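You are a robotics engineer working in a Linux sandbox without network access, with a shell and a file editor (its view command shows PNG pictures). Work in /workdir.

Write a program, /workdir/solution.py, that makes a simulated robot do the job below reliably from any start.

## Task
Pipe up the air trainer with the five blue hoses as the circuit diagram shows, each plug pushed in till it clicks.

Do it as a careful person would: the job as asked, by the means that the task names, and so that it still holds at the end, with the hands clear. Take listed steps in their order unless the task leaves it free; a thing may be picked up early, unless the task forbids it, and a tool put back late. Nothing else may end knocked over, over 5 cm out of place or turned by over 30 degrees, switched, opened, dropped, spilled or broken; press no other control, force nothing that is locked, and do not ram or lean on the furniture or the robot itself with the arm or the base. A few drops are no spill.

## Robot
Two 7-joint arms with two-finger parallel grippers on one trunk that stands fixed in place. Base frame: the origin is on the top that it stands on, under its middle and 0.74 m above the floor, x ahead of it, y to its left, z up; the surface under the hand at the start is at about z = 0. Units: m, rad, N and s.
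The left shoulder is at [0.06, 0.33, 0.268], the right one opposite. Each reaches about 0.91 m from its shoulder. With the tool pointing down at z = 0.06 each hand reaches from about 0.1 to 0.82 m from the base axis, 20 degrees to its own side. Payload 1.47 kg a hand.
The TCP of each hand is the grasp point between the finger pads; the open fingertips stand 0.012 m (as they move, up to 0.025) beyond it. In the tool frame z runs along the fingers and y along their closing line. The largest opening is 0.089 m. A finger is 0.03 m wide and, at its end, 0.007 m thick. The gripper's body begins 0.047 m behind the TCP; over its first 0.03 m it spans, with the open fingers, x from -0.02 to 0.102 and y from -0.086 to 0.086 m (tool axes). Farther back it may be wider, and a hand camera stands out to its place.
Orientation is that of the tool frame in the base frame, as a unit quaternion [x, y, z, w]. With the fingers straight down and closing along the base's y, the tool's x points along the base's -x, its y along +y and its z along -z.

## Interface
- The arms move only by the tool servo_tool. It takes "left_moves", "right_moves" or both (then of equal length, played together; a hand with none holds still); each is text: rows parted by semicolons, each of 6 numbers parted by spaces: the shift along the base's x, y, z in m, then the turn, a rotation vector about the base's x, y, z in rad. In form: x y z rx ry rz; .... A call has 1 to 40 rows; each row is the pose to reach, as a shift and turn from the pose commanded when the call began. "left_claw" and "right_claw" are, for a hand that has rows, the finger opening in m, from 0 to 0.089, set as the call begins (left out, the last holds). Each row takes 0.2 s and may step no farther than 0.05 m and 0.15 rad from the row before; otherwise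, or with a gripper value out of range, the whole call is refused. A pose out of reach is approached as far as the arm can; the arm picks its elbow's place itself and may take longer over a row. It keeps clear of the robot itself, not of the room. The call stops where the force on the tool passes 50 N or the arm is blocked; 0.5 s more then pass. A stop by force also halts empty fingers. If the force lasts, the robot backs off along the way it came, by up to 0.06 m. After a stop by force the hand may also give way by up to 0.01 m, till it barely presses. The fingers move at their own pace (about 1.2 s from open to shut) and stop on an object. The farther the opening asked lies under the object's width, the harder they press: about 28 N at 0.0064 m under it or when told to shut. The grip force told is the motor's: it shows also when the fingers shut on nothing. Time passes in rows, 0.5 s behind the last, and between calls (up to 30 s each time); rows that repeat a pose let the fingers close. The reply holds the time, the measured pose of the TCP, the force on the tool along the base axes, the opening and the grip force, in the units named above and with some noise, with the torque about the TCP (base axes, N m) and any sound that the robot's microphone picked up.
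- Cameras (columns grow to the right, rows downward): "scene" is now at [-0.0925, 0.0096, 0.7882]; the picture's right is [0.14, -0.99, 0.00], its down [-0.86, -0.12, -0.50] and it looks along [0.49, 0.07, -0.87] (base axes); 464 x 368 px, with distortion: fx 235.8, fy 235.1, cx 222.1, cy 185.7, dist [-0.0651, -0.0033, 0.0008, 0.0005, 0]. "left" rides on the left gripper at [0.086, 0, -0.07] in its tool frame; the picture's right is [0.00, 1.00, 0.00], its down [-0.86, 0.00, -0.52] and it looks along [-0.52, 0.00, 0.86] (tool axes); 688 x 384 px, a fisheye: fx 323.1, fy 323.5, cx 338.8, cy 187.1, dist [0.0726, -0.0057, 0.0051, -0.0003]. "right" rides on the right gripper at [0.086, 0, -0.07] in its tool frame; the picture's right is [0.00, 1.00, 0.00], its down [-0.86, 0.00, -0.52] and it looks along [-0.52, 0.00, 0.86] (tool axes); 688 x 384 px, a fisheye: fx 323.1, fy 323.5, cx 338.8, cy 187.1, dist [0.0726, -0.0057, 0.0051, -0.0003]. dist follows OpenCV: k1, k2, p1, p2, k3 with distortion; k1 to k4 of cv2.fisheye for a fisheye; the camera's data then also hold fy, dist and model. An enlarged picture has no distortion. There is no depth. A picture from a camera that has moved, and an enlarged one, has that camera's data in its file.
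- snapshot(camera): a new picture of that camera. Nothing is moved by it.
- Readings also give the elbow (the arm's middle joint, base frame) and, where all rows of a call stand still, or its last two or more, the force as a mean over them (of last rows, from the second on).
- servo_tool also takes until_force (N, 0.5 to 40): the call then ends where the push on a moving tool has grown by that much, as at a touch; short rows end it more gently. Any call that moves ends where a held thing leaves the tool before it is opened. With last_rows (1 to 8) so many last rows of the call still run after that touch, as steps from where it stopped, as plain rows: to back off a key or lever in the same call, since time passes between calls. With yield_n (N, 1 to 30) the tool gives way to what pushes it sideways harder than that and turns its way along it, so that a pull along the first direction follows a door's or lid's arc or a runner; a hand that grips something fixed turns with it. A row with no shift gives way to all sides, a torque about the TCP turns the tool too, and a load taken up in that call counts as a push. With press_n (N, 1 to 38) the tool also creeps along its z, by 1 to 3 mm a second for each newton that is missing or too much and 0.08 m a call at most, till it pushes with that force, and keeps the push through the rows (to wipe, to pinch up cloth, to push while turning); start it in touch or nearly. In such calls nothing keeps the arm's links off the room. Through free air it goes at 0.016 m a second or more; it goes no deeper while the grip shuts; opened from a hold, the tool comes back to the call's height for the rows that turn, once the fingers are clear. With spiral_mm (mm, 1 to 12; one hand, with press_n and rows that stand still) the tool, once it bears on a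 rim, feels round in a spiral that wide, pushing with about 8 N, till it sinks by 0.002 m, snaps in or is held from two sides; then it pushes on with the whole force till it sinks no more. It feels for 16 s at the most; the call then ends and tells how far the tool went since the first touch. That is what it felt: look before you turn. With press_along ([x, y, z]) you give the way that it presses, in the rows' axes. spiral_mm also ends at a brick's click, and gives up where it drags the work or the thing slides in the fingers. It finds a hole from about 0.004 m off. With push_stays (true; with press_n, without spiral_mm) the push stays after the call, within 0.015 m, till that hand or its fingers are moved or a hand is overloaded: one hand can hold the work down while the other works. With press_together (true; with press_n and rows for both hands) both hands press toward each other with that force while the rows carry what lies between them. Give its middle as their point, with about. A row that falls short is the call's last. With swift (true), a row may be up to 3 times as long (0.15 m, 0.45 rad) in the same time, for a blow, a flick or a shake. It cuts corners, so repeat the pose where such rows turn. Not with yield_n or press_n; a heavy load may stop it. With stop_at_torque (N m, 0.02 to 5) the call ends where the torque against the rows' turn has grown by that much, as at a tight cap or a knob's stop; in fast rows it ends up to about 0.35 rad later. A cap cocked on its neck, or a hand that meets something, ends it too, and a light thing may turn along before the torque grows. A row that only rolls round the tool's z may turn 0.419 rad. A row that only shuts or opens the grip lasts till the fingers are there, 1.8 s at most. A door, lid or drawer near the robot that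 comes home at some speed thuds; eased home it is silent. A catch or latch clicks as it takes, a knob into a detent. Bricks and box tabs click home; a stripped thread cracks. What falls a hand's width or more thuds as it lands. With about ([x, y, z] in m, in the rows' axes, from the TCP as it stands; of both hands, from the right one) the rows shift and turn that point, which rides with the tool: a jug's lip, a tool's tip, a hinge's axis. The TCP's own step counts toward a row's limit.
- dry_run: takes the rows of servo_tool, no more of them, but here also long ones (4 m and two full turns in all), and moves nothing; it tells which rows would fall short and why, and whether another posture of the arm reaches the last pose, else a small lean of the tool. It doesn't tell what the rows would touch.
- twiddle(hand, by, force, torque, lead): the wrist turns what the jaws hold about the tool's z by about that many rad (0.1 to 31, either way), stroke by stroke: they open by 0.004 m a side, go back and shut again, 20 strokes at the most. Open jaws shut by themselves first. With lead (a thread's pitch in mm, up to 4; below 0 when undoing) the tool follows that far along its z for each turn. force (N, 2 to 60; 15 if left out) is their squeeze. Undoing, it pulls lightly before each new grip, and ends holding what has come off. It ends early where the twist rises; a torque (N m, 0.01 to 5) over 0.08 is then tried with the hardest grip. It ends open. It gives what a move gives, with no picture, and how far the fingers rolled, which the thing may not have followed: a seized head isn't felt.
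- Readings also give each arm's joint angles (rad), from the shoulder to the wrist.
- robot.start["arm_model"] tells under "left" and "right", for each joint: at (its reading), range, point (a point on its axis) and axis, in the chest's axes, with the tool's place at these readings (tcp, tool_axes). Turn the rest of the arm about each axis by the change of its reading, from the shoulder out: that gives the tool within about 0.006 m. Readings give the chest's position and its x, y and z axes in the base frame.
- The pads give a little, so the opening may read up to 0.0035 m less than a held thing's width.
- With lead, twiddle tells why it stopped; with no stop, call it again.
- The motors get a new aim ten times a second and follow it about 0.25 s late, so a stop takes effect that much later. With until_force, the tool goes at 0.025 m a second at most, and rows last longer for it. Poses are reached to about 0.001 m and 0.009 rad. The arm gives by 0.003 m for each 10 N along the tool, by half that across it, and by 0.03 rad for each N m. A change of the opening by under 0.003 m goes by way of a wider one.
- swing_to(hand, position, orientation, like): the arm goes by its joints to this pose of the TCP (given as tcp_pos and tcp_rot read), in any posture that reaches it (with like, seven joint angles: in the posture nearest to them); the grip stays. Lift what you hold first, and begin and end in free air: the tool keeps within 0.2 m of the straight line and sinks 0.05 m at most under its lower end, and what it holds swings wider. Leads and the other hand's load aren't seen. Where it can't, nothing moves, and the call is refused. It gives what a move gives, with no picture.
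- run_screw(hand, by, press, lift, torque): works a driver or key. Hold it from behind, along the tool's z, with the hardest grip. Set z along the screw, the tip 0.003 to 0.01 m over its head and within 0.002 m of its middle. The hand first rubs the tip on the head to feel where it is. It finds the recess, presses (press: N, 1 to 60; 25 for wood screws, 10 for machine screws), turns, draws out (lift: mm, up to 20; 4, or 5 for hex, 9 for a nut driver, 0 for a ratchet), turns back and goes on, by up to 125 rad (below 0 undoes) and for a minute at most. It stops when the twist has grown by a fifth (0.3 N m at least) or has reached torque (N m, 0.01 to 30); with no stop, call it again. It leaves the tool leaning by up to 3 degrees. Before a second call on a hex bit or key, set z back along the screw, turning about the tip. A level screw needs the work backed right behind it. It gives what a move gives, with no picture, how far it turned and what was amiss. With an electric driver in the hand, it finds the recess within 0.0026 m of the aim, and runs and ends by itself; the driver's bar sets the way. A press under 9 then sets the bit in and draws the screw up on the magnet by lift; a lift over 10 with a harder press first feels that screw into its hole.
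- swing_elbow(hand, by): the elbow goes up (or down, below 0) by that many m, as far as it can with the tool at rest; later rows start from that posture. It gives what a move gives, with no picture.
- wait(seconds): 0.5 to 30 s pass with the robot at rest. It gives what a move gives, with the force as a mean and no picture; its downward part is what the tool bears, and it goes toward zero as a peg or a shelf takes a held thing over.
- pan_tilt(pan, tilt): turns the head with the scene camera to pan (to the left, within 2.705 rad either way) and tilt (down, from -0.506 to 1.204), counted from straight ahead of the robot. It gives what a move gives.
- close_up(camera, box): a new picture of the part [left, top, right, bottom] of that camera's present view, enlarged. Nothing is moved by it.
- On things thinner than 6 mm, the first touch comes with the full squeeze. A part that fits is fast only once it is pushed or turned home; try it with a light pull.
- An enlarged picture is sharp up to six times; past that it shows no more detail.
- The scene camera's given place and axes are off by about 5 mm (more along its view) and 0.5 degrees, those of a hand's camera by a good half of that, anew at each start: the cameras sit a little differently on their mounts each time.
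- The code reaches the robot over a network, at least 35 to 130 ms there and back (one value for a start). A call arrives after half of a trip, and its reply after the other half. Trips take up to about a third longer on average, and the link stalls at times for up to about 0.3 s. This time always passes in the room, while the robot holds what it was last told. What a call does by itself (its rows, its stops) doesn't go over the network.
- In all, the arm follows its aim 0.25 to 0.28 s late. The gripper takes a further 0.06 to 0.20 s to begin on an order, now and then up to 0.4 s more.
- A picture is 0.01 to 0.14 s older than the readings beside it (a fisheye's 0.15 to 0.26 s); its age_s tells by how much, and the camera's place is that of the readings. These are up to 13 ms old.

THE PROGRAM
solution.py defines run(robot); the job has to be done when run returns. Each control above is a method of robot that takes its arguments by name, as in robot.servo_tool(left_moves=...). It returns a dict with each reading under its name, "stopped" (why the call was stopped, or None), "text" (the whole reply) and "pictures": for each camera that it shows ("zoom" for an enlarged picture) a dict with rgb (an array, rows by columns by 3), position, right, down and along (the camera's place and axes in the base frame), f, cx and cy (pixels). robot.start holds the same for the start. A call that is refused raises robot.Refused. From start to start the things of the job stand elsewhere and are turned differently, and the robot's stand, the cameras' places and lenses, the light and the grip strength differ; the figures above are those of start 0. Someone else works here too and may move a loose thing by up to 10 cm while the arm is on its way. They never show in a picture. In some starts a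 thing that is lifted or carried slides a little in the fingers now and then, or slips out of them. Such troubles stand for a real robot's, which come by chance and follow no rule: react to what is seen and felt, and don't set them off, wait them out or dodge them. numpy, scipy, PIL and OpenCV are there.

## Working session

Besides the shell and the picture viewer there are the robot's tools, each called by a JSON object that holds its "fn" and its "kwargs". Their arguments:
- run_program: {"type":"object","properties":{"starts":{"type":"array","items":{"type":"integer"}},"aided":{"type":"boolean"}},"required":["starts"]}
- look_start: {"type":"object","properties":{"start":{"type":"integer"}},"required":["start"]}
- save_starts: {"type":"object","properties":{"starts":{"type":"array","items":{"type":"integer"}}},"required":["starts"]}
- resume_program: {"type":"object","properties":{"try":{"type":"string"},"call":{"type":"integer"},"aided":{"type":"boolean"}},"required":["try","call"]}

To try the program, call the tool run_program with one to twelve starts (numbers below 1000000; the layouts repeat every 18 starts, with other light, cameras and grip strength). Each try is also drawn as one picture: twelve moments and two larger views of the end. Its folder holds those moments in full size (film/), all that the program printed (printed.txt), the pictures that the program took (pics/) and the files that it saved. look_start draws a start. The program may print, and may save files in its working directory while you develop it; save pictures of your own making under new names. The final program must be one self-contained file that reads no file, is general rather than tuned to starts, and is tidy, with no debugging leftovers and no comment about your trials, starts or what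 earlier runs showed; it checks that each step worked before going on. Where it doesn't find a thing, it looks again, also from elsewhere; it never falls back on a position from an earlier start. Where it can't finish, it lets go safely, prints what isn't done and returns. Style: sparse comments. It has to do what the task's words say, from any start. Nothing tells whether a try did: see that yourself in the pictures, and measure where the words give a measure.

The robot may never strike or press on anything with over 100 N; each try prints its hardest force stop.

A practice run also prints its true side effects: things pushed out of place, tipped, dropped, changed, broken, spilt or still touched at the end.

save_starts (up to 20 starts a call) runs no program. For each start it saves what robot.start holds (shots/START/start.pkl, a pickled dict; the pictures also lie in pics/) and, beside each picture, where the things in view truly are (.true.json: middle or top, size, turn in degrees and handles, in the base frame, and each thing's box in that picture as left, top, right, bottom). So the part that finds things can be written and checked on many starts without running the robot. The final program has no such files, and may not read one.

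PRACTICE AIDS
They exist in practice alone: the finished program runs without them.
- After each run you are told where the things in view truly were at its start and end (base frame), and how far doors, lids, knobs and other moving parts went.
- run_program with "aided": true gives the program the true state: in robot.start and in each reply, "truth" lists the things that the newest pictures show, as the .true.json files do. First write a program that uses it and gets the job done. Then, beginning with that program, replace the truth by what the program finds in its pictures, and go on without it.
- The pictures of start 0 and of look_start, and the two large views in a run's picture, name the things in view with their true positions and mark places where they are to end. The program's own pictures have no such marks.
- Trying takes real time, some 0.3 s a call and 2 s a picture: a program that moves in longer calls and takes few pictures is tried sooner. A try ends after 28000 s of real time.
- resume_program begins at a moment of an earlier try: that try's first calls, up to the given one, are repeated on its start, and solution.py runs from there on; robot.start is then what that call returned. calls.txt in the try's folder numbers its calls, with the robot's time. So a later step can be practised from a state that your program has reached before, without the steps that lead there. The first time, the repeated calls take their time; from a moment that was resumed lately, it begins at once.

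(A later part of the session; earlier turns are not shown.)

```bash
cd /workdir; cat src/c_board.py src/d_plugs.py src/d_thicket.py
```

```text
# ---------------------------------------------------------------- table, trainer and diagram

DIAGRAM_SCALE, DIAGRAM_MIDDLE = 1.08, 0.143


def blueness(rgb):
    rgb = np.asarray(rgb, np.float32)
    return (rgb[..., 2] - rgb[..., 0]) / (rgb[..., 2] + rgb[..., 0] + 30)


def greenness(rgb):
    rgb = np.asarray(rgb, np.float32)
    return (2 * rgb[..., 1] - rgb[..., 0] - rgb[..., 2]) / (rgb.sum(-1) + 30)


def peaks(score, floor, size):
    top = (score == cv2.dilate(score, np.ones((size, size), np.uint8))) & (score > floor)
    cells = np.argwhere(top)
    return cells[np.argsort(-score[top])][:, ::-1]


def find_table(view):
    """The green top's near, far, right and left edges."""
    sheet = Sheet(view, flat_pose(0.35, 0, 0), (0.6, 0.9), 0.004)
    green = cv2.GaussianBlur(greenness(sheet.rgb), (0, 0), 1)
    level = np.percentile(green[sheet.seen], [20, 90]).mean()
    mask = ndimage.binary_opening((green > level) & sheet.seen, iterations=3)
    points = sheet.points[mask]
    if len(points) < 5000:
        raise Trouble("the table is not in view")
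    return (*np.percentile(points[:, 0], [0.2, 99.8]), *np.percentile(points[:, 1], [0.2, 99.8]))


def find_rings(sheet, hole, rim, floor):
    """The middles of blue rings round a hole that is not blue."""
    blue = blueness(sheet.rgb)
    reach = int(rim[1] / sheet.cell) + 1
    y, x = np.mgrid[-reach:reach + 1, -reach:reach + 1] * sheet.cell
    radius, sector = np.hypot(x, y), np.floor(np.arctan2(y, x) / (np.pi / 3)) % 6

    def mean(mask):
        return cv2.filter2D(blue, -1, (mask / mask.sum()).astype(np.float32))

    arcs = [mean((radius > rim[0]) & (radius < rim[1]) & (sector == k)) for k in range(6)]
    score = (np.min(arcs, axis=0) - mean(radius < hole)) * sheet.seen
    return peaks(score.astype(np.float32), floor, 2 * reach + 1)[:30]


def match_layout(found, tolerance, scales=(0.95, 1.05)):
    """Matches 2-D points with the ports: {port index: point index}, and their similarity."""
    points, model = found @ [1, 1j], LAYOUT @ [1, 1j]
    best = (0, None, None)
    for i, j in itertools.permutations(range(len(points)), 2):
        for a, b in itertools.combinations(range(len(model)), 2):
            factor = (points[j] - points[i]) / (model[b] - model[a])
            if scales[0] < abs(factor) < scales[1] and abs(model[b] - model[a]) > 0.09:
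                offset = points[i] - factor * model[a]
                misses = np.abs((factor * model + offset)[:, None] - points)
                score = np.maximum(1 - (misses.min(1) / tolerance) ** 2, 0).sum()
                if score > best[0]:
                    pairs = {k: int(row.argmin()) for k, row in enumerate(misses) if row.min() < tolerance}
                    best = (score, pairs, (offset, factor))
    return best[1] or {}, best[2]


def port_points(board):
    return carry(board, np.column_stack([LAYOUT, np.full(len(LAYOUT), PORT_Z)]))


def find_board(view, around, half=(0.26, 0.36), least=7):
    """The trainer's rough pose, or None."""
    sheet = Sheet(view, flat_pose(*around, 0, PORT_Z), half, 0.0008)
    rings = sheet.point(find_rings(sheet, 0.0028, (0.0042, 0.0068), 0.03))
    pairs, fit = match_layout(rings[:, :2], 0.006)
    if len(pairs) < least:
        return None
    return flat_pose(fit[0].real, fit[0].imag, np.angle(fit[1]))


def track_board(first, then, view, board):
    """The trainer's pose in view, near board, from a first view in which it stood at then; or None."""
    def picture(view, frame, more, cell):
        return Sheet(view, shifted(frame, UP * BLOCK_Z), BOARD_HALF - 0.01 + more, cell).rgb.mean(-1)

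    for cell, reach, sweep in ((0.003, 0.12, 0.55), (0.001, 0.007, 0.04)):
        pattern, fits = picture(first, then, 0, cell), []
        for yaw in np.linspace(-sweep, sweep, 21):
            frame = board @ flat_pose(0, 0, yaw)
            scores = cv2.matchTemplate(picture(view, frame, reach, cell), pattern, cv2.TM_CCOEFF_NORMED)
            _, score, _, place = cv2.minMaxLoc(scores)
            fits.append((score, frame @ flat_pose(*np.array(place) * cell - reach, 0)))
        score, board = max(fits, key=lambda fit: fit[0])
    dbg("track", score, (board - then)[:2, 3], gap(board, then)[1])
    return board if score > 0.5 else None


def centre_hole(view, guess):
    """The middle of a port's mouth near guess, or None if its rim is not seen whole."""
    blue = blueness(view.rgb)
    spokes = np.array([heading(a) for a in np.linspace(0, 2 * np.pi, 36, endpoint=False)])
    radii = np.arange(0.0015, 0.0065, 0.0001)
    design = np.column_stack([spokes[:, :2], np.ones(len(spokes))])
    middle = np.array(guess, float)
    for _ in range(4):
        profile = sample(blue, view.project(middle + spokes[:, None] * radii[:, None]))
        rise = np.maximum(np.gradient(profile, axis=1), 0) ** 2 + 1e-12
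        rim = rise @ radii / rise.sum(1)
        fit = np.linalg.lstsq(design, rim, rcond=None)[0]
        middle[:2] += fit[:2]
    round_enough = np.std(design @ fit - rim) < 0.0004 and 0.0034 < fit[2] < 0.0048
    return middle if round_enough and view.sees(middle, 6) else None


def sight_ports(view, board):
    """{port index: pixel} for the open ports in a hand camera's view."""
    sheet = Sheet(view, shifted(board, UP * PORT_Z), BOARD_HALF + 0.03, 0.0006)
    rings = sheet.point(find_rings(sheet, 0.0028, (0.0044, 0.0066), 0.05))
    pairs, _ = match_layout(rings[:, :2], 0.003)
    holes = {k: centre_hole(view, rings[i]) for k, i in pairs.items()}
    expected = port_points(board)
    return {k: view.project(hole) for k, hole in holes.items()
            if hole is not None and np.linalg.norm(hole - expected[k]) < 0.03}


def fit_survey(sightings, board):
    """The trainer's pose and both hand cameras' mounts, from (hand, tool, picture, pixels) sightings."""
    def unpack(x):
        return flat_pose(*x[:3]), dict(zip(SIDES, x[3:].reshape(2, 6)))

    def misses(x):
        frame, mounts = unpack(x)
        ports = port_points(frame)
        seen = [(View(picture, tool @ lens(mounts[hand])).project(ports[list(pixels)]) - list(pixels.values()))
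                / picture["f"] for hand, tool, picture, pixels in sightings]
        return np.concatenate([np.concatenate(seen).ravel(), x[3:] * 0.2]) * 1000

    start = np.concatenate([board[:2, 3], [bearing(board[:3, 0])], np.zeros(12)])
    fit = least_squares(misses, start, loss="soft_l1", x_scale=1e-3)
    return *unpack(fit.x), np.median(np.abs(fit.fun))


def diagram_face(card):
    """The drawing's frame, laid out like the trainer's: x up the card, y to the left."""
    return card @ pose(turn([0, CARD_LEAN - np.pi / 2, 0]), [0, 0, 0]) @ flat_pose(DIAGRAM_MIDDLE, 0, 0)


def read_diagram(view, guess):
    """The card's pose and the pairs of ports that its lines join, or None."""
    sheet = Sheet(view, diagram_face(guess), (0.24, 0.36), 0.0008)
    cells = find_rings(sheet, 0.006, (0.0088, 0.013), 0.02)
    pairs, _ = match_layout((cells - sheet.middle) * sheet.cell, 0.012, (0.85, 1.35))
    if len(pairs) < 8:
        return None
    pixels = view.project(sheet.point(cells[list(pairs.values())]))
    drawn = np.column_stack([LAYOUT * DIAGRAM_SCALE, np.zeros(len(LAYOUT))])

    def misses(x):
        return (view.project(carry(diagram_face(flat_pose(*x)), drawn[list(pairs)])) - pixels).ravel()

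    card = flat_pose(*least_squares(misses, [*guess[:2, 3], 0], loss="soft_l1").x)
    sheet = Sheet(view, diagram_face(card), (0.125, 0.185), 0.0006)
    blue = cv2.GaussianBlur(blueness(sheet.rgb), (0, 0), 1)
    paper, ink = np.percentile(blue, [50, 99])
    circles = sheet.cell_of(carry(sheet.frame, drawn))
    apart = np.linalg.norm(sheet.cell_of(sheet.points)[..., None, :] - circles, axis=-1) * sheet.cell
    for share in (0.5, 0.35, 0.65):
        lines, count = ndimage.label((blue > paper + share * (ink - paper)) & (apart.min(-1) > 0.016),
                                     np.ones((3, 3)))
        ends = [np.flatnonzero(apart[lines == k].min(0) < 0.018) for k in range(1, count + 1)]
        joined = [pair for pair in ends if len(pair) == 2]
        if sorted(k for pair in joined for k in pair) == list(range(len(PORTS))):
            return card, [tuple(list(PORTS)[k] for k in pair) for pair in joined]
    return None


# ---------------------------------------------------------------- plugs and hoses

def ramp(value, low, high):
    return np.clip((value - low) / (high - low), 0, 1)


def surface(stations, radii, across=7):
    """Samples of a round part: place along the axis, across the line of sight and toward the eye."""
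    side = np.linspace(-0.92, 0.92, across)
    return np.array([[x, r * s, r * np.sqrt(1 - s * s)] for x, r in zip(stations, radii) for s in side])


SHAPES = {
    "sleeve": surface(np.linspace(-0.0195, -0.0005, 11), [0.004, 0.0055] + [PLUG_R] * 9),
    "metal": surface(np.linspace(0.0005, 0.0195, 11), [0.0054] * 4 + [0.0028] * 7, 5),
    "hose": surface(np.linspace(-0.028, -0.021, 5), [0.0013] * 5, 3),
}


class Tones:
    """How much each pixel of a view looks like a plug's sleeve, its metal or a hose."""

    def __init__(self, view):
        self.view = view
        rgb = view.rgb.astype(np.float32)
        green, light = cv2.GaussianBlur(greenness(rgb), (0, 0), 0.8), rgb.mean(-1)
        table = green > 0.75 * np.percentile(green, 90)
        shade = (cv2.GaussianBlur(light * table, (0, 0), 30) + 0.01 * np.median(light[table])) / (
            cv2.GaussianBlur(table.astype(np.float32), (0, 0), 30) + 0.01)
        hose = ramp(blueness(rgb) - np.median(blueness(rgb[table])), 0.08, 0.36)
        green /= np.median(green[table])
        sleeve = ramp(green, 0.8, 0.3) * ramp(light / shade, 0.9, 0.55) * (1 - hose)
        metal = ramp(green, 0.9, 0.35) * ramp(light / shade, 0.42, 0.68) * (1 - hose)
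        self.maps = {"sleeve": sleeve, "metal": metal, "hose": hose}

    def read(self, what, points):
        return sample(self.maps[what], self.view.project(points))

    def match(self, centres, ways):
        """For plugs at centres that point along ways: how well sleeve, metal and hose fit."""
        across = np.cross(ways, self.view.eye - centres)
        across /= np.linalg.norm(across, axis=-1, keepdims=True)
        basis = np.stack([ways, across, np.cross(across, ways)], -2)
        return np.array([self.read(what, centres[..., None, :] + shape @ basis).mean(-1)
                         for what, shape in SHAPES.items()])

    def refine(self, plug):
        """The best fit of a lying plug near plug, or None if it is poor."""
        def parts(x):
            return self.match(np.array([x[0], x[1], PLUG_R]), heading(x[2]))

        start = np.array([*plug[:2, 3], bearing(plug[:3, 0])])
        simplex = start + np.vstack([np.zeros(3), np.diag([0.002, 0.002, 0.15])])
        best = minimize(lambda x: -parts(x) @ [2, 1, 0.4], start, method="Nelder-Mead",
                        options={"initial_simplex": simplex, "xatol": 1e-4, "fatol": 1e-4}).x
        plug = flat_pose(*best, PLUG_R)
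        beside = [self.read("sleeve", carry(plug, [[x, y, 0] for x in (-0.015, -0.01, -0.005)])).mean()
                  for y in (-0.011, 0.011)]
        return plug if np.all(parts(best) > [0.6, 0.2, 0.35]) and min(beside) < 0.5 else None

    def plugs(self, around, half):
        """The plugs that lie within half of around."""
        sheet = Sheet(self.view, flat_pose(*around[:2], 0, PLUG_R), half, 0.001)
        dark, hose = (self.read(what, sheet.points).astype(np.float32) * sheet.seen for what in ("sleeve", "hose"))
        blobs = cv2.GaussianBlur(dark, (0, 0), 4) - cv2.GaussianBlur(dark, (0, 0), 12)
        near_hose = cv2.dilate(hose, np.ones((37, 37), np.uint8)) > 0.6
        bulky = cv2.dilate(cv2.erode(cv2.blur(dark, (5, 5)), np.ones((21, 21))), np.ones((29, 29))) > 0.3
        ways = np.array([heading(a) for a in np.linspace(-np.pi, np.pi, 36, endpoint=False)])
        found = []
        for spot in sheet.point(peaks(blobs * near_hose * ~bulky, 0.25, 11)[:30]):
            centres = spot + ways * SLEEVE / 2
            fits = np.prod(self.match(centres, ways), axis=0)
            best = np.argmax(fits)
            plug = self.refine(flat_pose(*centres[best, :2], bearing(ways[best]))) if fits[best] > 0.02 else None
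            if plug is not None and all(gap(plug, other)[0] > 0.008 for other in found):
                found.append(plug)
        return found

    def follow(self, plug):
        """The course of the hose behind a lying plug, a point every TRACE_STEP."""
        course = [carry(plug, [-SLEEVE, 0, HOSE_R - PLUG_R])]
        angle, bends = bearing(-plug[:3, 0]), np.linspace(-0.6, 0.6, 25)
        reach = np.linspace(0.003, 0.012, 4)[:, None]
        while len(course) * TRACE_STEP < 1.2 * HOSE_LENGTH:
            ways = np.array([heading(angle + bend) for bend in bends])
            blue = self.read("hose", course[-1] + ways[:, None] * reach)
            best = np.argmax(blue.mean(1) - 0.4 * bends ** 2)
            if blue[best].max() < 0.4 or not self.view.sees(course[-1]):
                break
            angle += bends[best]
            course.append(course[-1] + ways[best] * TRACE_STEP)
        return np.array(course)

    def clutter(self, frame, xs, ys, kinds=SHAPES):
        """Whether anything shows at these places of a frame."""
        points = carry(frame, [[x, y, 0] for x in xs for y in ys])
        return max(self.read(what, points).max() for what in kinds) > 0.7


def rim(x, radius, side):
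    """Points on the upper (side 1) or lower arc of a circle round the plug's axis."""
    return [[x, radius * np.sin(a), side * radius * np.cos(a)] for a in np.linspace(-0.8, 0.8, 7)]


def outline_score(view, plugs):
    """How well the ends of sleeve and tip fall on edges, for plug poses seen from above their axis."""
    facing = np.sign(carry(inverse(plugs[0]), view.eye)[0])
    rims = [(1.0, rim(TIP, 0.002, -facing)), (1.0, rim(0, PLUG_R, 1)), (1.0, rim(-SLEEVE, 0.0043, facing)),
            (0.7 * (facing < 0), rim(-SLEEVE, HOSE_R, 1))]
    rims += [(-0.5, rim(x, PLUG_R, 1)) for x in (-0.002, -0.004, -0.007, -0.010)]
    weights, points = map(np.array, zip(*rims))
    points = np.einsum("nij,rpj->nrpi", plugs[:, :3, :3], points) + plugs[:, None, None, :3, 3]
    blur = 0.00015 * view.focal[0] / np.linalg.norm(plugs[0, :3, 3] - view.eye)
    tone = cv2.GaussianBlur(np.log(view.rgb.astype(np.float32) + 12), (0, 0), blur)
    edge = np.linalg.norm(np.gradient(tone, axis=0), axis=-1) * blur
    return sample(edge / (edge + 0.08), view.project(points)).mean(-1) @ weights


def pitched(plug, moves):
    """The plug moved within its x-z plane by rows of (x, z, pitch)."""
    frames = np.tile(np.eye(4), (len(moves), 1, 1))
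    frames[:, :3, :3] = Rotation.from_rotvec(moves[:, 2:] * [0, 1, 0]).as_matrix()
    frames[:, [0, 2], 3] = moves[:, :2]
    return plug @ frames


def fit_held(views, plug):
    """Where a plug really sits between flat fingers that should hold it at plug, and the fit's score."""
    best, reach = np.zeros(3), np.array([0.006, 0.005, 0.25])
    for count in (27, 11, 9):
        steps = np.linspace(-1, 1, count)
        moves = best + np.array(list(itertools.product(steps, repeat=3))) * reach
        score = sum(outline_score(view, pitched(plug, moves)) for view in views)
        score -= ((moves / [0.012, 0.012, 0.6]) ** 2).sum(1)
        best, reach = moves[np.argmax(score)], reach * 3 / count
    return pitched(plug, best[None])[0], score.max() / len(views)


# ---------------------------------------------------------------- hoses in space

BENDS = np.array([bend * heading(2 * np.pi * k / count)[:2]
                  for bend, count in ((0, 1), (0.12, 6), (0.32, 8), (0.65, 10), (1.3, 10)) for k in range(count)])
ASKEW = np.array([0.48, 0.6, 0.64])


def plug_top(port):
    return port + UP * (PLUG_TOP - PORT_Z)


def past_fingers(view):
    """Where a hand camera's view shows the room, not the shut fingers or the picture's rim."""
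    rows, cols = np.indices(view.rgb.shape[:2])
    u, v = (cols - view.centre[0]) / view.focal[0], (rows - view.centre[1]) / view.focal[1]
    clear = (v < 0.07) | (np.abs(u) > 0.066 + 0.2 * v + 1.2 * np.maximum(v - 0.3, 0))
    return np.pad(clear[2:-2, 2:-2], 2).astype(np.float32)


def sure_part(course, proof):
    """A traced course as far as the views bear it out."""
    return course[:np.argmax(np.cumsum([0, *proof - 0.17])) + 1]


class Thicket:
    """The hoses on and round the trainer, traced through several views of the hands' cameras."""

    def __init__(self, views):
        self.views = views
        self.blue = [cv2.GaussianBlur(blueness(view.rgb), (0, 0), 0.7) for view in views]
        self.clear = [past_fingers(view) for view in views]
        self.known = np.zeros((0, 3))

    def evidence(self, points, ways):
        """How well the views agree that a tube runs through points along ways."""
        total, count = np.zeros(len(points)), np.zeros(len(points))
        for view, blue, clear in zip(self.views, self.blue, self.clear):
            across = np.cross(ways, view.eye - points)
            across *= 2.2 * HOSE_R / (np.linalg.norm(across, axis=-1, keepdims=True) + 1e-9)
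            middle = view.project(points)
            aside = view.project(points + across) - middle
            core, one, other = sample(blue, np.array([middle, middle + aside, middle - aside]))
            seen = sample(clear, middle)
            total += seen * ramp(core, 0.2, 0.45) * np.tanh(np.maximum(core - (one + other) / 2 + 0.03, 0) / 0.25)
            count += seen
        return (total / np.maximum(count + 0.3, 3.5)) ** 2

    def trace(self, start, way, length=HOSE_LENGTH, goal=None):
        """The likeliest course of a tube that leaves start along way; and each step's evidence."""
        cost = 0.5 * np.arctan(np.linalg.norm(BENDS, axis=1)) ** 2
        ways = np.array([unit([*bend, 0.5]) for bend in BENDS]) @ axes(way, ASKEW).T
        courses, scores, proofs = np.tile(start, (len(ways), 1, 1)), -cost, np.zeros((len(ways), 0))
        for left in np.arange(length - TRACE_STEP, -1e-6, -TRACE_STEP):
            first = np.cross(ways, ASKEW)
            first /= np.linalg.norm(first, axis=1, keepdims=True)
            parent = np.repeat(np.arange(len(ways)), len(BENDS))
            ways = (ways[:, None] + BENDS @ np.stack([first, np.cross(ways, first)], 1)).reshape(-1, 3)
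            ways /= np.linalg.norm(ways, axis=1, keepdims=True)
            points = courses[parent, -1] + ways * TRACE_STEP
            proof = self.evidence(points, ways)
            scores = scores[parent] + proof - np.resize(cost, len(parent))
            if goal is not None:
                scores -= 100 * np.maximum(np.linalg.norm(points - goal, axis=1) - left - 0.01, 0)
            order = np.argsort(-scores)
            cells = np.round(np.column_stack([points / 0.002, ways / 0.4]))[order] @ 301.0 ** np.arange(6)
            keep = order[np.sort(np.unique(cells, return_index=True)[1])[:300]]
            courses, points, ways = courses[parent[keep]], points[keep, None], ways[keep]
            again = (np.linalg.norm(courses[:, :-3] - points, axis=-1) < 0.0035).any(1)
            scores = scores[keep] - again * proof[keep]
            proofs = np.column_stack([proofs[parent[keep]], proof[keep]])
            courses = np.concatenate([courses, points], 1)
        return courses[np.argmax(scores)], proofs[np.argmax(scores)]

    def is_open(self, port):
        """Whether a port is in view and no tube rises from where its plug would end."""
        top = plug_top(port)
        seen = sum(sample(clear, view.project([top]))[0] for view, clear in zip(self.views, self.clear))
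        return seen > 3.5 and self.trace(top, UP, 0.015)[1].mean() < 0.28

    def learn(self, one, other):
        """Notes the course of the hose between two ports, and blots it out of the views."""
        ends = [plug_top(port) for port in (one, other)]
        traces = [self.trace(start, UP, goal=goal) for start, goal in (ends, ends[::-1])]
        poorer, better = sorted(traces, key=lambda trace: trace[1].sum())
        for course, proof in (better, (poorer[0], poorer[1][:8])):
            sure = np.flatnonzero(proof > 0.25)
            self.known = np.vstack([self.known, course[sure + 1]])
            for view, clear in zip(self.views, self.clear):
                pixels = np.round(view.project(course)).astype(int).tolist()
                for i in sure:
                    cv2.line(clear, pixels[i], pixels[i + 1], 0, 5)

    def leaving(self, port):
        """The course of the hose that is plugged into port, from its far end on."""
        return sure_part(*self.trace(plug_top(port), UP))[::-1]

    def stray(self, board, plugged):
        """The course of a hose that lies on the trainer and comes out of none of the plugged ports, or None."""
        grid = carry(board, np.mgrid[-0.12:0.12:0.003, -0.175:0.175:0.003, 0.017:0.08:0.003].reshape(3, -1).T)
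        grid = grid[cKDTree(np.vstack([self.known, port_points(board)])).query(grid)[0] > 0.016]
        ways = np.array([heading(angle) for angle in np.arange(4) * np.pi / 4])
        proofs = np.array([self.evidence(grid, way) for way in ways])
        for _ in range(4):
            way, i = np.unravel_index(np.argmax(proofs), proofs.shape)
            course = sure_part(*self.trace(grid[i], ways[way]))
            if len(course) > 2:
                course = sure_part(*self.trace(course[-1], unit(course[-3] - course[-1])))
            rooted = any(np.linalg.norm(course - plug_top(port), axis=1).min() < 0.008 for port in plugged)
            if len(course) * TRACE_STEP > 0.5 * HOSE_LENGTH and not rooted:
                return course
            proofs[:, cKDTree(np.vstack([course, grid[i]])).query(grid)[0] < 0.016] = 0
        return None
```

```bash
cd /workdir; sed -n 1,380p src/e_job.py
```

```text
# ---------------------------------------------------------------- the job

# The plug in the tool's frame: across the fingers by its nut, or sticking out of them by its sleeve.
BY_NUT = pose(np.diag([1.0, -1, -1]), [-0.0155, 0, FINGER_END + 0.0006 - PLUG_R])
BY_SLEEVE = pose(turn([0, 0.35 - np.pi / 2, 0]) @ BY_NUT[:3, :3], [0.006, 0, FINGER_END]) @ flat_pose(0.0055, 0, 0)
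FLAT = np.array([1.0, 1.0, 0.0])
EMPTY = 0.0009
TRIES, SEARCHES, ROUNDS, LONGEST = 6, 3, 24, 4500

# A hose held by its upright plug: how far aside its other end hangs, and at what height that meets the table.
# Lowered slowly, the end brushes the table and stops swinging.
HANG_ASIDE, TOUCH_Z, TOUCH_STEP = 0.025, 0.295, 0.0025
TAUT = 0.26

GENTLY = {"until_force": 6, "step": 0.004}
LEANS = (0, 0.3, -0.3, 0.55, -0.55)
FINGER_ENDS = [[x, y, FINGER_END] for x in (-0.015, 0, 0.015) for y in np.linspace(-0.016, 0.016, 5)]

# A hand's views of the trainer: the aim (ahead, outward), the camera's place from there, and the picture's top.
LOOKS = [(-0.04, 0.0, 0.15, 0.17, np.pi), (0.03, 0.06, -0.11, 0.1, np.pi), (0.02, -0.06, 0.09, 0.1, np.pi),
         (-0.05, 0.0, 0.0, 0.12, -np.pi / 2), (0.0, 0.05, 0.0, -0.02, np.pi / 2)]


def hears(text, sound):
    return any("heard" in line and sound in line for line in text.splitlines())


def is_plug(width):
    return 0.008 < width < 0.0135


def tool_for(plug, grip):
    return plug @ inverse(grip)


def backed(tool, by):
    return shifted(tool, -by * tool[:3, 2])


def upright(point, z, camera_side, grip=BY_SLEEVE):
    """The tool that holds a plug by its sleeve, tip down, over point."""
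    return tool_for(pose(axes(heading(camera_side), -UP), [point[0], point[1], z]), grip)


def pinching(tube, flip, lean):
    """The tool with the lowest edge of its fingers' ends at a frame whose x runs along a tube."""
    return (shifted(tube, UP * 0.003 * abs(lean)) @ flat_pose(0, 0, flip) @ pose(turn([0, lean, 0]), [0, 0, 0])
            @ pose(BY_NUT[:3, :3], [-0.012 * np.sign(lean), 0, FINGER_END]))


def pointing_down(point, z, camera_side):
    """The tool with its fingers' ends at height z over point."""
    return pose(axes(-UP, heading(camera_side)), [point[0], point[1], z + FINGER_END])


def corners(frame, half):
    return carry(frame, [[a * half[0], b * half[1], 0] for a in (-1, 1) for b in (-1, 1)])


def around(frame, size):
    return frame[:3, 3] + size * np.vstack([np.eye(3), -np.eye(3)])


def fan(middle, step, count):
    return [middle + step * k for k in sorted(range(-count, count + 1), key=abs)]


class Loose:
    """A plug that lies on the table, with the course of its hose."""

    def __init__(self, tones, plug):
        self.tones, self.plug, self.course = tones, plug, tones.follow(plug)
        self.whole = abs(len(self.course) * TRACE_STEP - HOSE_LENGTH) < 0.02
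        along, beside = np.arange(0.002, 0.032, 0.002), np.arange(0.0105, 0.019, 0.002)
        self.hemmed = (tones.clutter(plug, along, [*beside, *-beside])
                       or tones.clutter(plug, along, [-0.005, 0, 0.005], ["hose"]))

    def pinches(self, places):
        """(cost, tool, plug) for pinching the tube at these distances, with the plug as if the tube ran straight."""
        for place, flip, lean in itertools.product(places, (0, np.pi), LEANS):
            i = round(place / TRACE_STEP)
            if i + 2 < len(self.course):
                tube = flat_pose(*self.course[i, :2], bearing(self.course[i - 2] - self.course[i + 2]), 0.0003)
                xs = np.linspace(-1, 1, 11) * (0.008 if lean else 0.015)
                crowded = self.tones.clutter(tube, xs, [-0.014, -0.011, -0.008, 0.008, 0.011, 0.014])
                cost = 3 * crowded + 6 * abs(lean) + (not self.whole) + 10 * abs(place - places[0])
                yield cost, pinching(tube, flip, lean), tube @ flat_pose(place + SLEEVE, 0, 0)


class Strand:
    """A hose traced in space, from unseen metres behind its loose plug on, among the points of others."""

    def __init__(self, room, course, unseen, others):
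        self.room, self.course, self.unseen, self.others = room, course, unseen, others

    def pinches(self, places):
        """As for a hose on the table."""
        plugs = plug_top(port_points(self.room.board))
        for place, flip, lean in itertools.product(places, (0, np.pi), LEANS):
            i = round((place - self.unseen) / TRACE_STEP)
            if not 2 <= i < len(self.course) - 2:
                continue
            point, along = self.course[i], unit(self.course[i - 2] - self.course[i + 2])
            tube = flat_pose(*point[:2], bearing(along), point[2])
            tool = pinching(shifted(tube, -UP * 0.008), flip, lean)
            ends = carry(tool, FINGER_ENDS)
            rise = max((self.room.ground(ends) + 0.0003 - ends[:, 2]).max(), 0)
            tool = shifted(tool, UP * rise)
            off_plugs = cKDTree(plugs).query(carry(tool, HAND_BALLS[:, :3]))[0] - HAND_BALLS[:, 3]
            if rise < 0.008 and abs(along[2]) < 0.75 and off_plugs.min() > 0.002:
                others = np.vstack([self.others, self.course[:max(i - 7, 0)], self.course[i + 8:]])
                crowded = np.all(np.abs(carry(inverse(tool), others)) < [0.018, 0.018, 0.028], axis=1).any()
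                cost = 4 * crowded + 3 * abs(lean) + abs(along[2]) + 20 * abs(place - places[0])
                yield cost, tool, tube @ flat_pose(place + SLEEVE, 0, 0)


class Job:
    def __init__(self, robot):
        self.robot, self.readings, self.room = robot, robot.start, None
        self.arms = {name: Arm(self, name) for name in SIDES}
        self.arms["left"].other, self.arms["right"].other = self.arms["right"], self.arms["left"]
        self.wiring, self.plugged, self.first_sight = [], set(), None
        self.strewn = {name: np.zeros((0, 3)) for name in SIDES}
        self.stock = dict.fromkeys(SIDES, 1)
        self.anchor, self.loose_end = None, None
        self.popped, self.searches = False, 0
        self.missed = []

    def call(self, tool, **arguments):
        try:
            reply = getattr(self.robot, tool)(**arguments)
        except self.robot.Refused as refusal:
            dbg("refused", tool, refusal)
            raise Trouble(f"{tool} was refused: {refusal}") from None
        dbg_reply(self, tool, reply)
        if "left_tcp_pos" in reply:
            self.readings = reply
        self.popped |= hears(reply["text"], "pop")
        return reply

    @property
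    def ports(self):
        return dict(zip(PORTS, port_points(self.room.board)))

    def arm_at(self, point):
        return self.arms["left" if point[1] > self.room.board[1, 3] else "right"]

    def home(self, arm):
        y = min(0.40, self.room.left - 0.15) if arm.side > 0 else -0.42
        return pose(axes(-UP, [0, -arm.side, 0]), [0.30, y, 0.40])

    def park(self, arm):
        home = self.home(arm)
        if gap(arm.pose, home)[0] > 0.01:
            arm.travel(home, *[shifted(home, [x, y * arm.side, z]) for z in (0, 0.12) for x in (0, -0.08, 0.1)
                               for y in (0.07, 0.14)])

    # -------- looking round

    def scene_zoom(self, points):
        wide = View(self.call("snapshot", camera="scene")["pictures"]["scene"])
        uv = wide.project(points)
        box = np.clip([uv.min(0), uv.max(0)], 0, wide.rgb.shape[1::-1]).astype(int)
        return View(self.call("close_up", camera="scene", box=box.ravel().tolist())["pictures"]["zoom"])

    def see_table(self):
        self.room = Room(find_table(View(self.call("snapshot", camera="scene")["pictures"]["scene"])))

    def survey(self):
        for arm in self.arms.values():
            here = arm.pose
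            arm.go(shifted(here, [min(0.38 - here[0, 3], 0), 0, 0.40 - here[2, 3]]), claw=0.0)
        for pan, tilt in ((0.0, 1.0), (0.15, 0.85), (-0.15, 0.9), (0.0, 1.15), (0.0, 0.7)):
            self.call("pan_tilt", pan=pan, tilt=tilt)
            try:
                self.see_table()
                for arm in self.arms.values():
                    self.park(arm)
                self.see_table()
            except Trouble:
                continue
            room = self.room
            middle = (room.left + room.right) / 2
            room.board = find_board(self.scene_zoom(corners(flat_pose(0.28, middle, 0, PORT_Z), (0.22, 0.26))),
                                    (0.28, middle))
            guess = flat_pose(room.far - 0.23, middle, 0)
            diagram = read_diagram(self.scene_zoom(corners(diagram_face(guess), (0.19, 0.3))), guess)
            dbg("survey look", pan, tilt, room.board is not None, diagram is not None)
            if room.board is not None and diagram is not None:
                room.card, self.wiring = diagram
                return self.calibrate()
        raise Trouble("the trainer or its diagram is not in view")

    def face(self, arm, spot, offset, top):
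        """Brings the hand's camera to spot + offset, so that spot shows clear of the fingers; False if it cannot."""
        short = 0.2 * np.linalg.norm(offset)
        tools = [looking_from(spot + offset + heading(side) * aside, spot - heading(side) * short, heading(side))
                 for side in fan(top, 0.4, 5) for aside in (0, 0.06)]
        try:
            arm.travel(*tools, margin=0.02)
        except NoWay:
            return False
        return True

    def calibrate(self):
        """Measures the ports' places and the hand cameras' mounts together."""
        middle = self.room.board[:3, 3] + UP * PORT_Z
        sightings = []
        for higher in (0, 0.04, 0.08):
            for arm in self.arms.values():
                out = bearing(middle - arm.chain.shoulder)
                for aside, height, swing in ((0.1, 0.27, 1.7), (0.0, 0.21, 0.0), (-0.1, 0.25, -1.5)):
                    if self.face(arm, middle, np.array([0, aside * arm.side, height + higher]), out + swing * arm.side):
                        view = arm.look(corners(shifted(self.room.board, UP * PORT_Z), (0.1, 0.16)))
                        pixels = sight_ports(view, self.room.board)
                        sightings += [(arm.name, arm.pose, view.picture, pixels)] * (len(pixels) > 2)
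                self.park(arm)
            if all(sum(sighting[0] == name for sighting in sightings) > 1 for name in SIDES):
                board, mounts, miss = fit_survey(sightings, self.room.board)
                dbg("survey", [len(s[3]) for s in sightings], board[:2, 3], bearing(board[:3, 0]), miss)
                if miss < 1:
                    self.room.board = board
                    for name, mount in mounts.items():
                        self.arms[name].mount = mount
                    return
        raise Trouble("the ports could not be measured")

    def watch_trainer(self):
        """With the arms parked: notes where the trainer stands, should it have been moved."""
        view = self.scene_zoom(corners(shifted(self.room.board, UP * PORT_Z), (0.2, 0.28)))
        self.first_sight = self.first_sight or (view, self.room.board)
        board = track_board(*self.first_sight, view, self.room.board)
        if board is not None and np.abs(port_points(board) - port_points(self.room.board)).max() > 0.002:
            dbg("MOVED", board[:2, 3])
            self.room.board = board

    def inspect(self):
        """Looks the trainer over with both hands, and notes the plugs that have come out."""
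        views = []
        for arm in self.arms.values():
            self.park(arm.other)
            for x, out, ahead, aside, top in LOOKS:
                spot = self.room.board[:3, 3] + [x, out * arm.side, 0.07]
                if self.face(arm, spot, np.array([ahead, aside * arm.side, 0.35]), top * arm.side):
                    views.append(arm.look())
        self.park(arm)
        if len(views) < 4:
            raise Trouble("the trainer could not be looked over")
        thicket = Thicket(views)
        out = {name for name in self.plugged if thicket.is_open(self.ports[name])}
        dbg_inspect(self, views, out)
        self.plugged -= out
        if any(out & set(pair) and self.plugged.isdisjoint(pair) for pair in self.wiring):
            self.searches = SEARCHES
        self.popped = False
        return thicket

    def without_finished(self):
        """The trainer's hoses, with those that are plugged in at both ends blotted out."""
        thicket = self.inspect()
        for pair in filter(self.plugged.issuperset, self.wiring):
            thicket.learn(*[self.ports[name] for name in pair])
        return thicket

    def loose_in(self, tones, spot, half):
        room = self.room
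        found = [Loose(tones, plug) for plug in tones.plugs(spot, half)
                 if room.off_board(plug[:3, 3]) > 0 and room.off_edge(plug[:3, 3]) > -0.03]
        return [loose for loose in found if len(loose.course) > 5]

    def scan(self, arm, x=0.28, inward=0.22):
        """The plugs that lie on the arm's side of the table; notes where hoses take up room there."""
        y = (self.room.left if arm.side > 0 else self.room.right) - arm.side * inward
        top = UP[[0, 2, 1]] * arm.side
        eye = np.array([x, y, 0.38])
        arm.travel(*[looking_from(eye + [dx, 0, 0], eye * FLAT + [dx, 0, 0], top) for dx in (0, 0.05, 0.1)])
        tones = Tones(arm.look())
        found = self.loose_in(tones, (x + 0.05, y), (0.4, 0.28))
        sheet = Sheet(tones.view, flat_pose(x + 0.05, y, 0, HOSE_R), (0.4, 0.26), 0.003)
        blue = sheet.points[sheet.seen & (tones.read("hose", sheet.points) > 0.7)]
        blue = blue[(self.room.off_edge(blue) > 0) & (self.room.off_board(blue) > 0.02)]
        self.strewn[arm.name] = np.vstack([blue, *[carry(loose.plug, [[-0.01, 0, 0], [TIP, 0, 0]]) for loose in found]])
        self.stock[arm.name] = len(found)
        dbg("scan", arm.name, len(blue), [(l.plug[:2, 3], round(np.degrees(bearing(l.plug[:3, 0]))), len(l.course), int(l.hemmed)) for l in found])
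        return found

    def elbow_room(self, points):
        """How far points on the table lie from hoses, furniture and edges."""
        room = self.room
        hoses = cKDTree(np.vstack([[[9, 9, 9]], *self.strewn.values()])).query(points)[0]
        feet = [np.linalg.norm((points - foot) * FLAT, axis=-1) - 0.07
                for foot in ([-0.02, 0, 0], *[arm.chain.shoulder for arm in self.arms.values()])]
        return np.min([hoses, room.off_board(points), room.off_card(points), room.off_edge(points) - 0.03, *feet], axis=0)

    def forget(self, course):
        """Frees the room of a hose that is lifted, and of its plugs."""
        plugs = [end + unit(end - inner) * far for end, inner in (course[[0, 2]], course[[-1, -3]])
                 for far in (0.02, 0.04)]
        own = cKDTree(np.vstack([course, plugs]))
        self.strewn = {name: points[own.query(points)[0] > 0.012] for name, points in self.strewn.items()}

    # -------- handling

    def reaches(self, arm, tool, margin=0.008):
        """Whether the hand can come down onto tool along its fingers."""
        return arm.posture(backed(tool, 0.08), tool, margin=margin, with_other=False) is not None

    def pickable(self, arm, plug, margin=0.008):
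        return self.reaches(arm, tool_for(plug, BY_NUT), margin)

    def untried(self, tool):
        return all(gap(tool, other)[0] > 0.008 or gap(tool, other)[1] > 0.2 for other in self.missed)

    def hover(self, arm, tool, opening):
        try:
            arm.travel(backed(tool, 0.08), then=[tool])
        except NoWay:
            self.missed.append(tool)
            raise
        arm.move(backed(tool, 0.08), claw=opening, rest=1)

    def close_on(self, arm, tool, plug, least):
        """Comes down onto a hose and grips it."""
        arm.move(backed(tool, 0.003), until_force=6, rest=2)
        if gap(arm.pose, tool)[0] < 0.006:
            arm.move(tool, until_force=6, step=0.001, rest=1)
        short = gap(arm.pose, tool)[0]
        width = arm.grip(0.0) if short < 0.005 else 0.0
        dbg("picked", width, short, carry(inverse(tool), arm.pose[:3, 3]) * 1000)
        if not least < width < 0.0135:
            self.missed.append(tool)
            raise Trouble(f"the {arm.name} fingers missed the hose")
        arm.held = inverse(tool) @ plug

    def ready(self, arm, found):
        """The one of the plugs found that lies best for a grip by its nut, or None."""
        for loose in sorted(found, key=lambda loose: (loose.hemmed, not loose.whole)):
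            if self.untried(tool_for(loose.plug, BY_NUT)) and self.pickable(arm, loose.plug):
                return loose
        return None

    def pick(self, arm, loose):
        """Grips a plug by its nut; False if a close look shows it gone or hemmed in."""
        tool = tool_for(loose.plug, BY_NUT)
        self.hover(arm, tool, 0.024)
        seen = [near for near in self.loose_in(Tones(arm.look(around(loose.plug, 0.07))), tool[:3, 3], (0.05, 0.05))
                if gap(near.plug, loose.plug)[0] < 0.012 and gap(near.plug, loose.plug)[1] < 0.4]
        dbg("pick", arm.name, loose.plug[:2, 3], [(n.plug[:2, 3], np.degrees(bearing(n.plug[:3, 0])), n.hemmed) for n in seen])
        if not seen or seen[0].hemmed:
            self.missed.append(tool)
            arm.move(claw=0.0)
            return False
        self.close_on(arm, tool_for(seen[0].plug, BY_NUT), seen[0].plug, 0.008)
        self.forget(loose.course)
        return True

    def pinch(self, found, places):
        """Grips the tube of one of the hoses found and lifts it a little; the arm that did, or None."""
        options = [(cost + 10 * max(arm.side * (self.room.board[1, 3] - tool[1, 3]), 0), arm, tool, plug, hose)
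                   for hose in found for cost, tool, plug in hose.pinches(places) for arm in self.arms.values()]
        for cost, arm, tool, plug, hose in sorted(options, key=lambda option: option[0]):
            if self.untried(tool) and self.reaches(arm, tool, 0.003):
                dbg("pinch", type(hose).__name__, arm.name, tool[:3, 3], tool[:3, 2], cost, gap(tool, plug)[0])
                self.park(arm.other)
                self.hover(arm, tool, 0.016)
                self.close_on(arm, tool, plug, EMPTY)
                self.missed.append(tool)
                self.forget(hose.course)
                arm.go(backed(tool, 0.05), **GENTLY)
                return arm
        return None

    def lift(self, arm, height, **pace):
        """Raises the fingers to height, and away from the table's edges."""
        room, here = self.room, arm.pose[:3, 3]
        to = np.clip(here, [0.22, room.right + 0.15, height + FINGER_END], [0.55, room.left - 0.15, 1])
        arm.glide(shifted(arm.pose, UP * min(to[2] - here[2], 0.08)), shifted(arm.pose, to - here), **pace)

    def let_go(self, arm, opening=0.03):
        """Opens the fingers and raises them; where a hose clings to the hand, slips out of it sideways."""
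```

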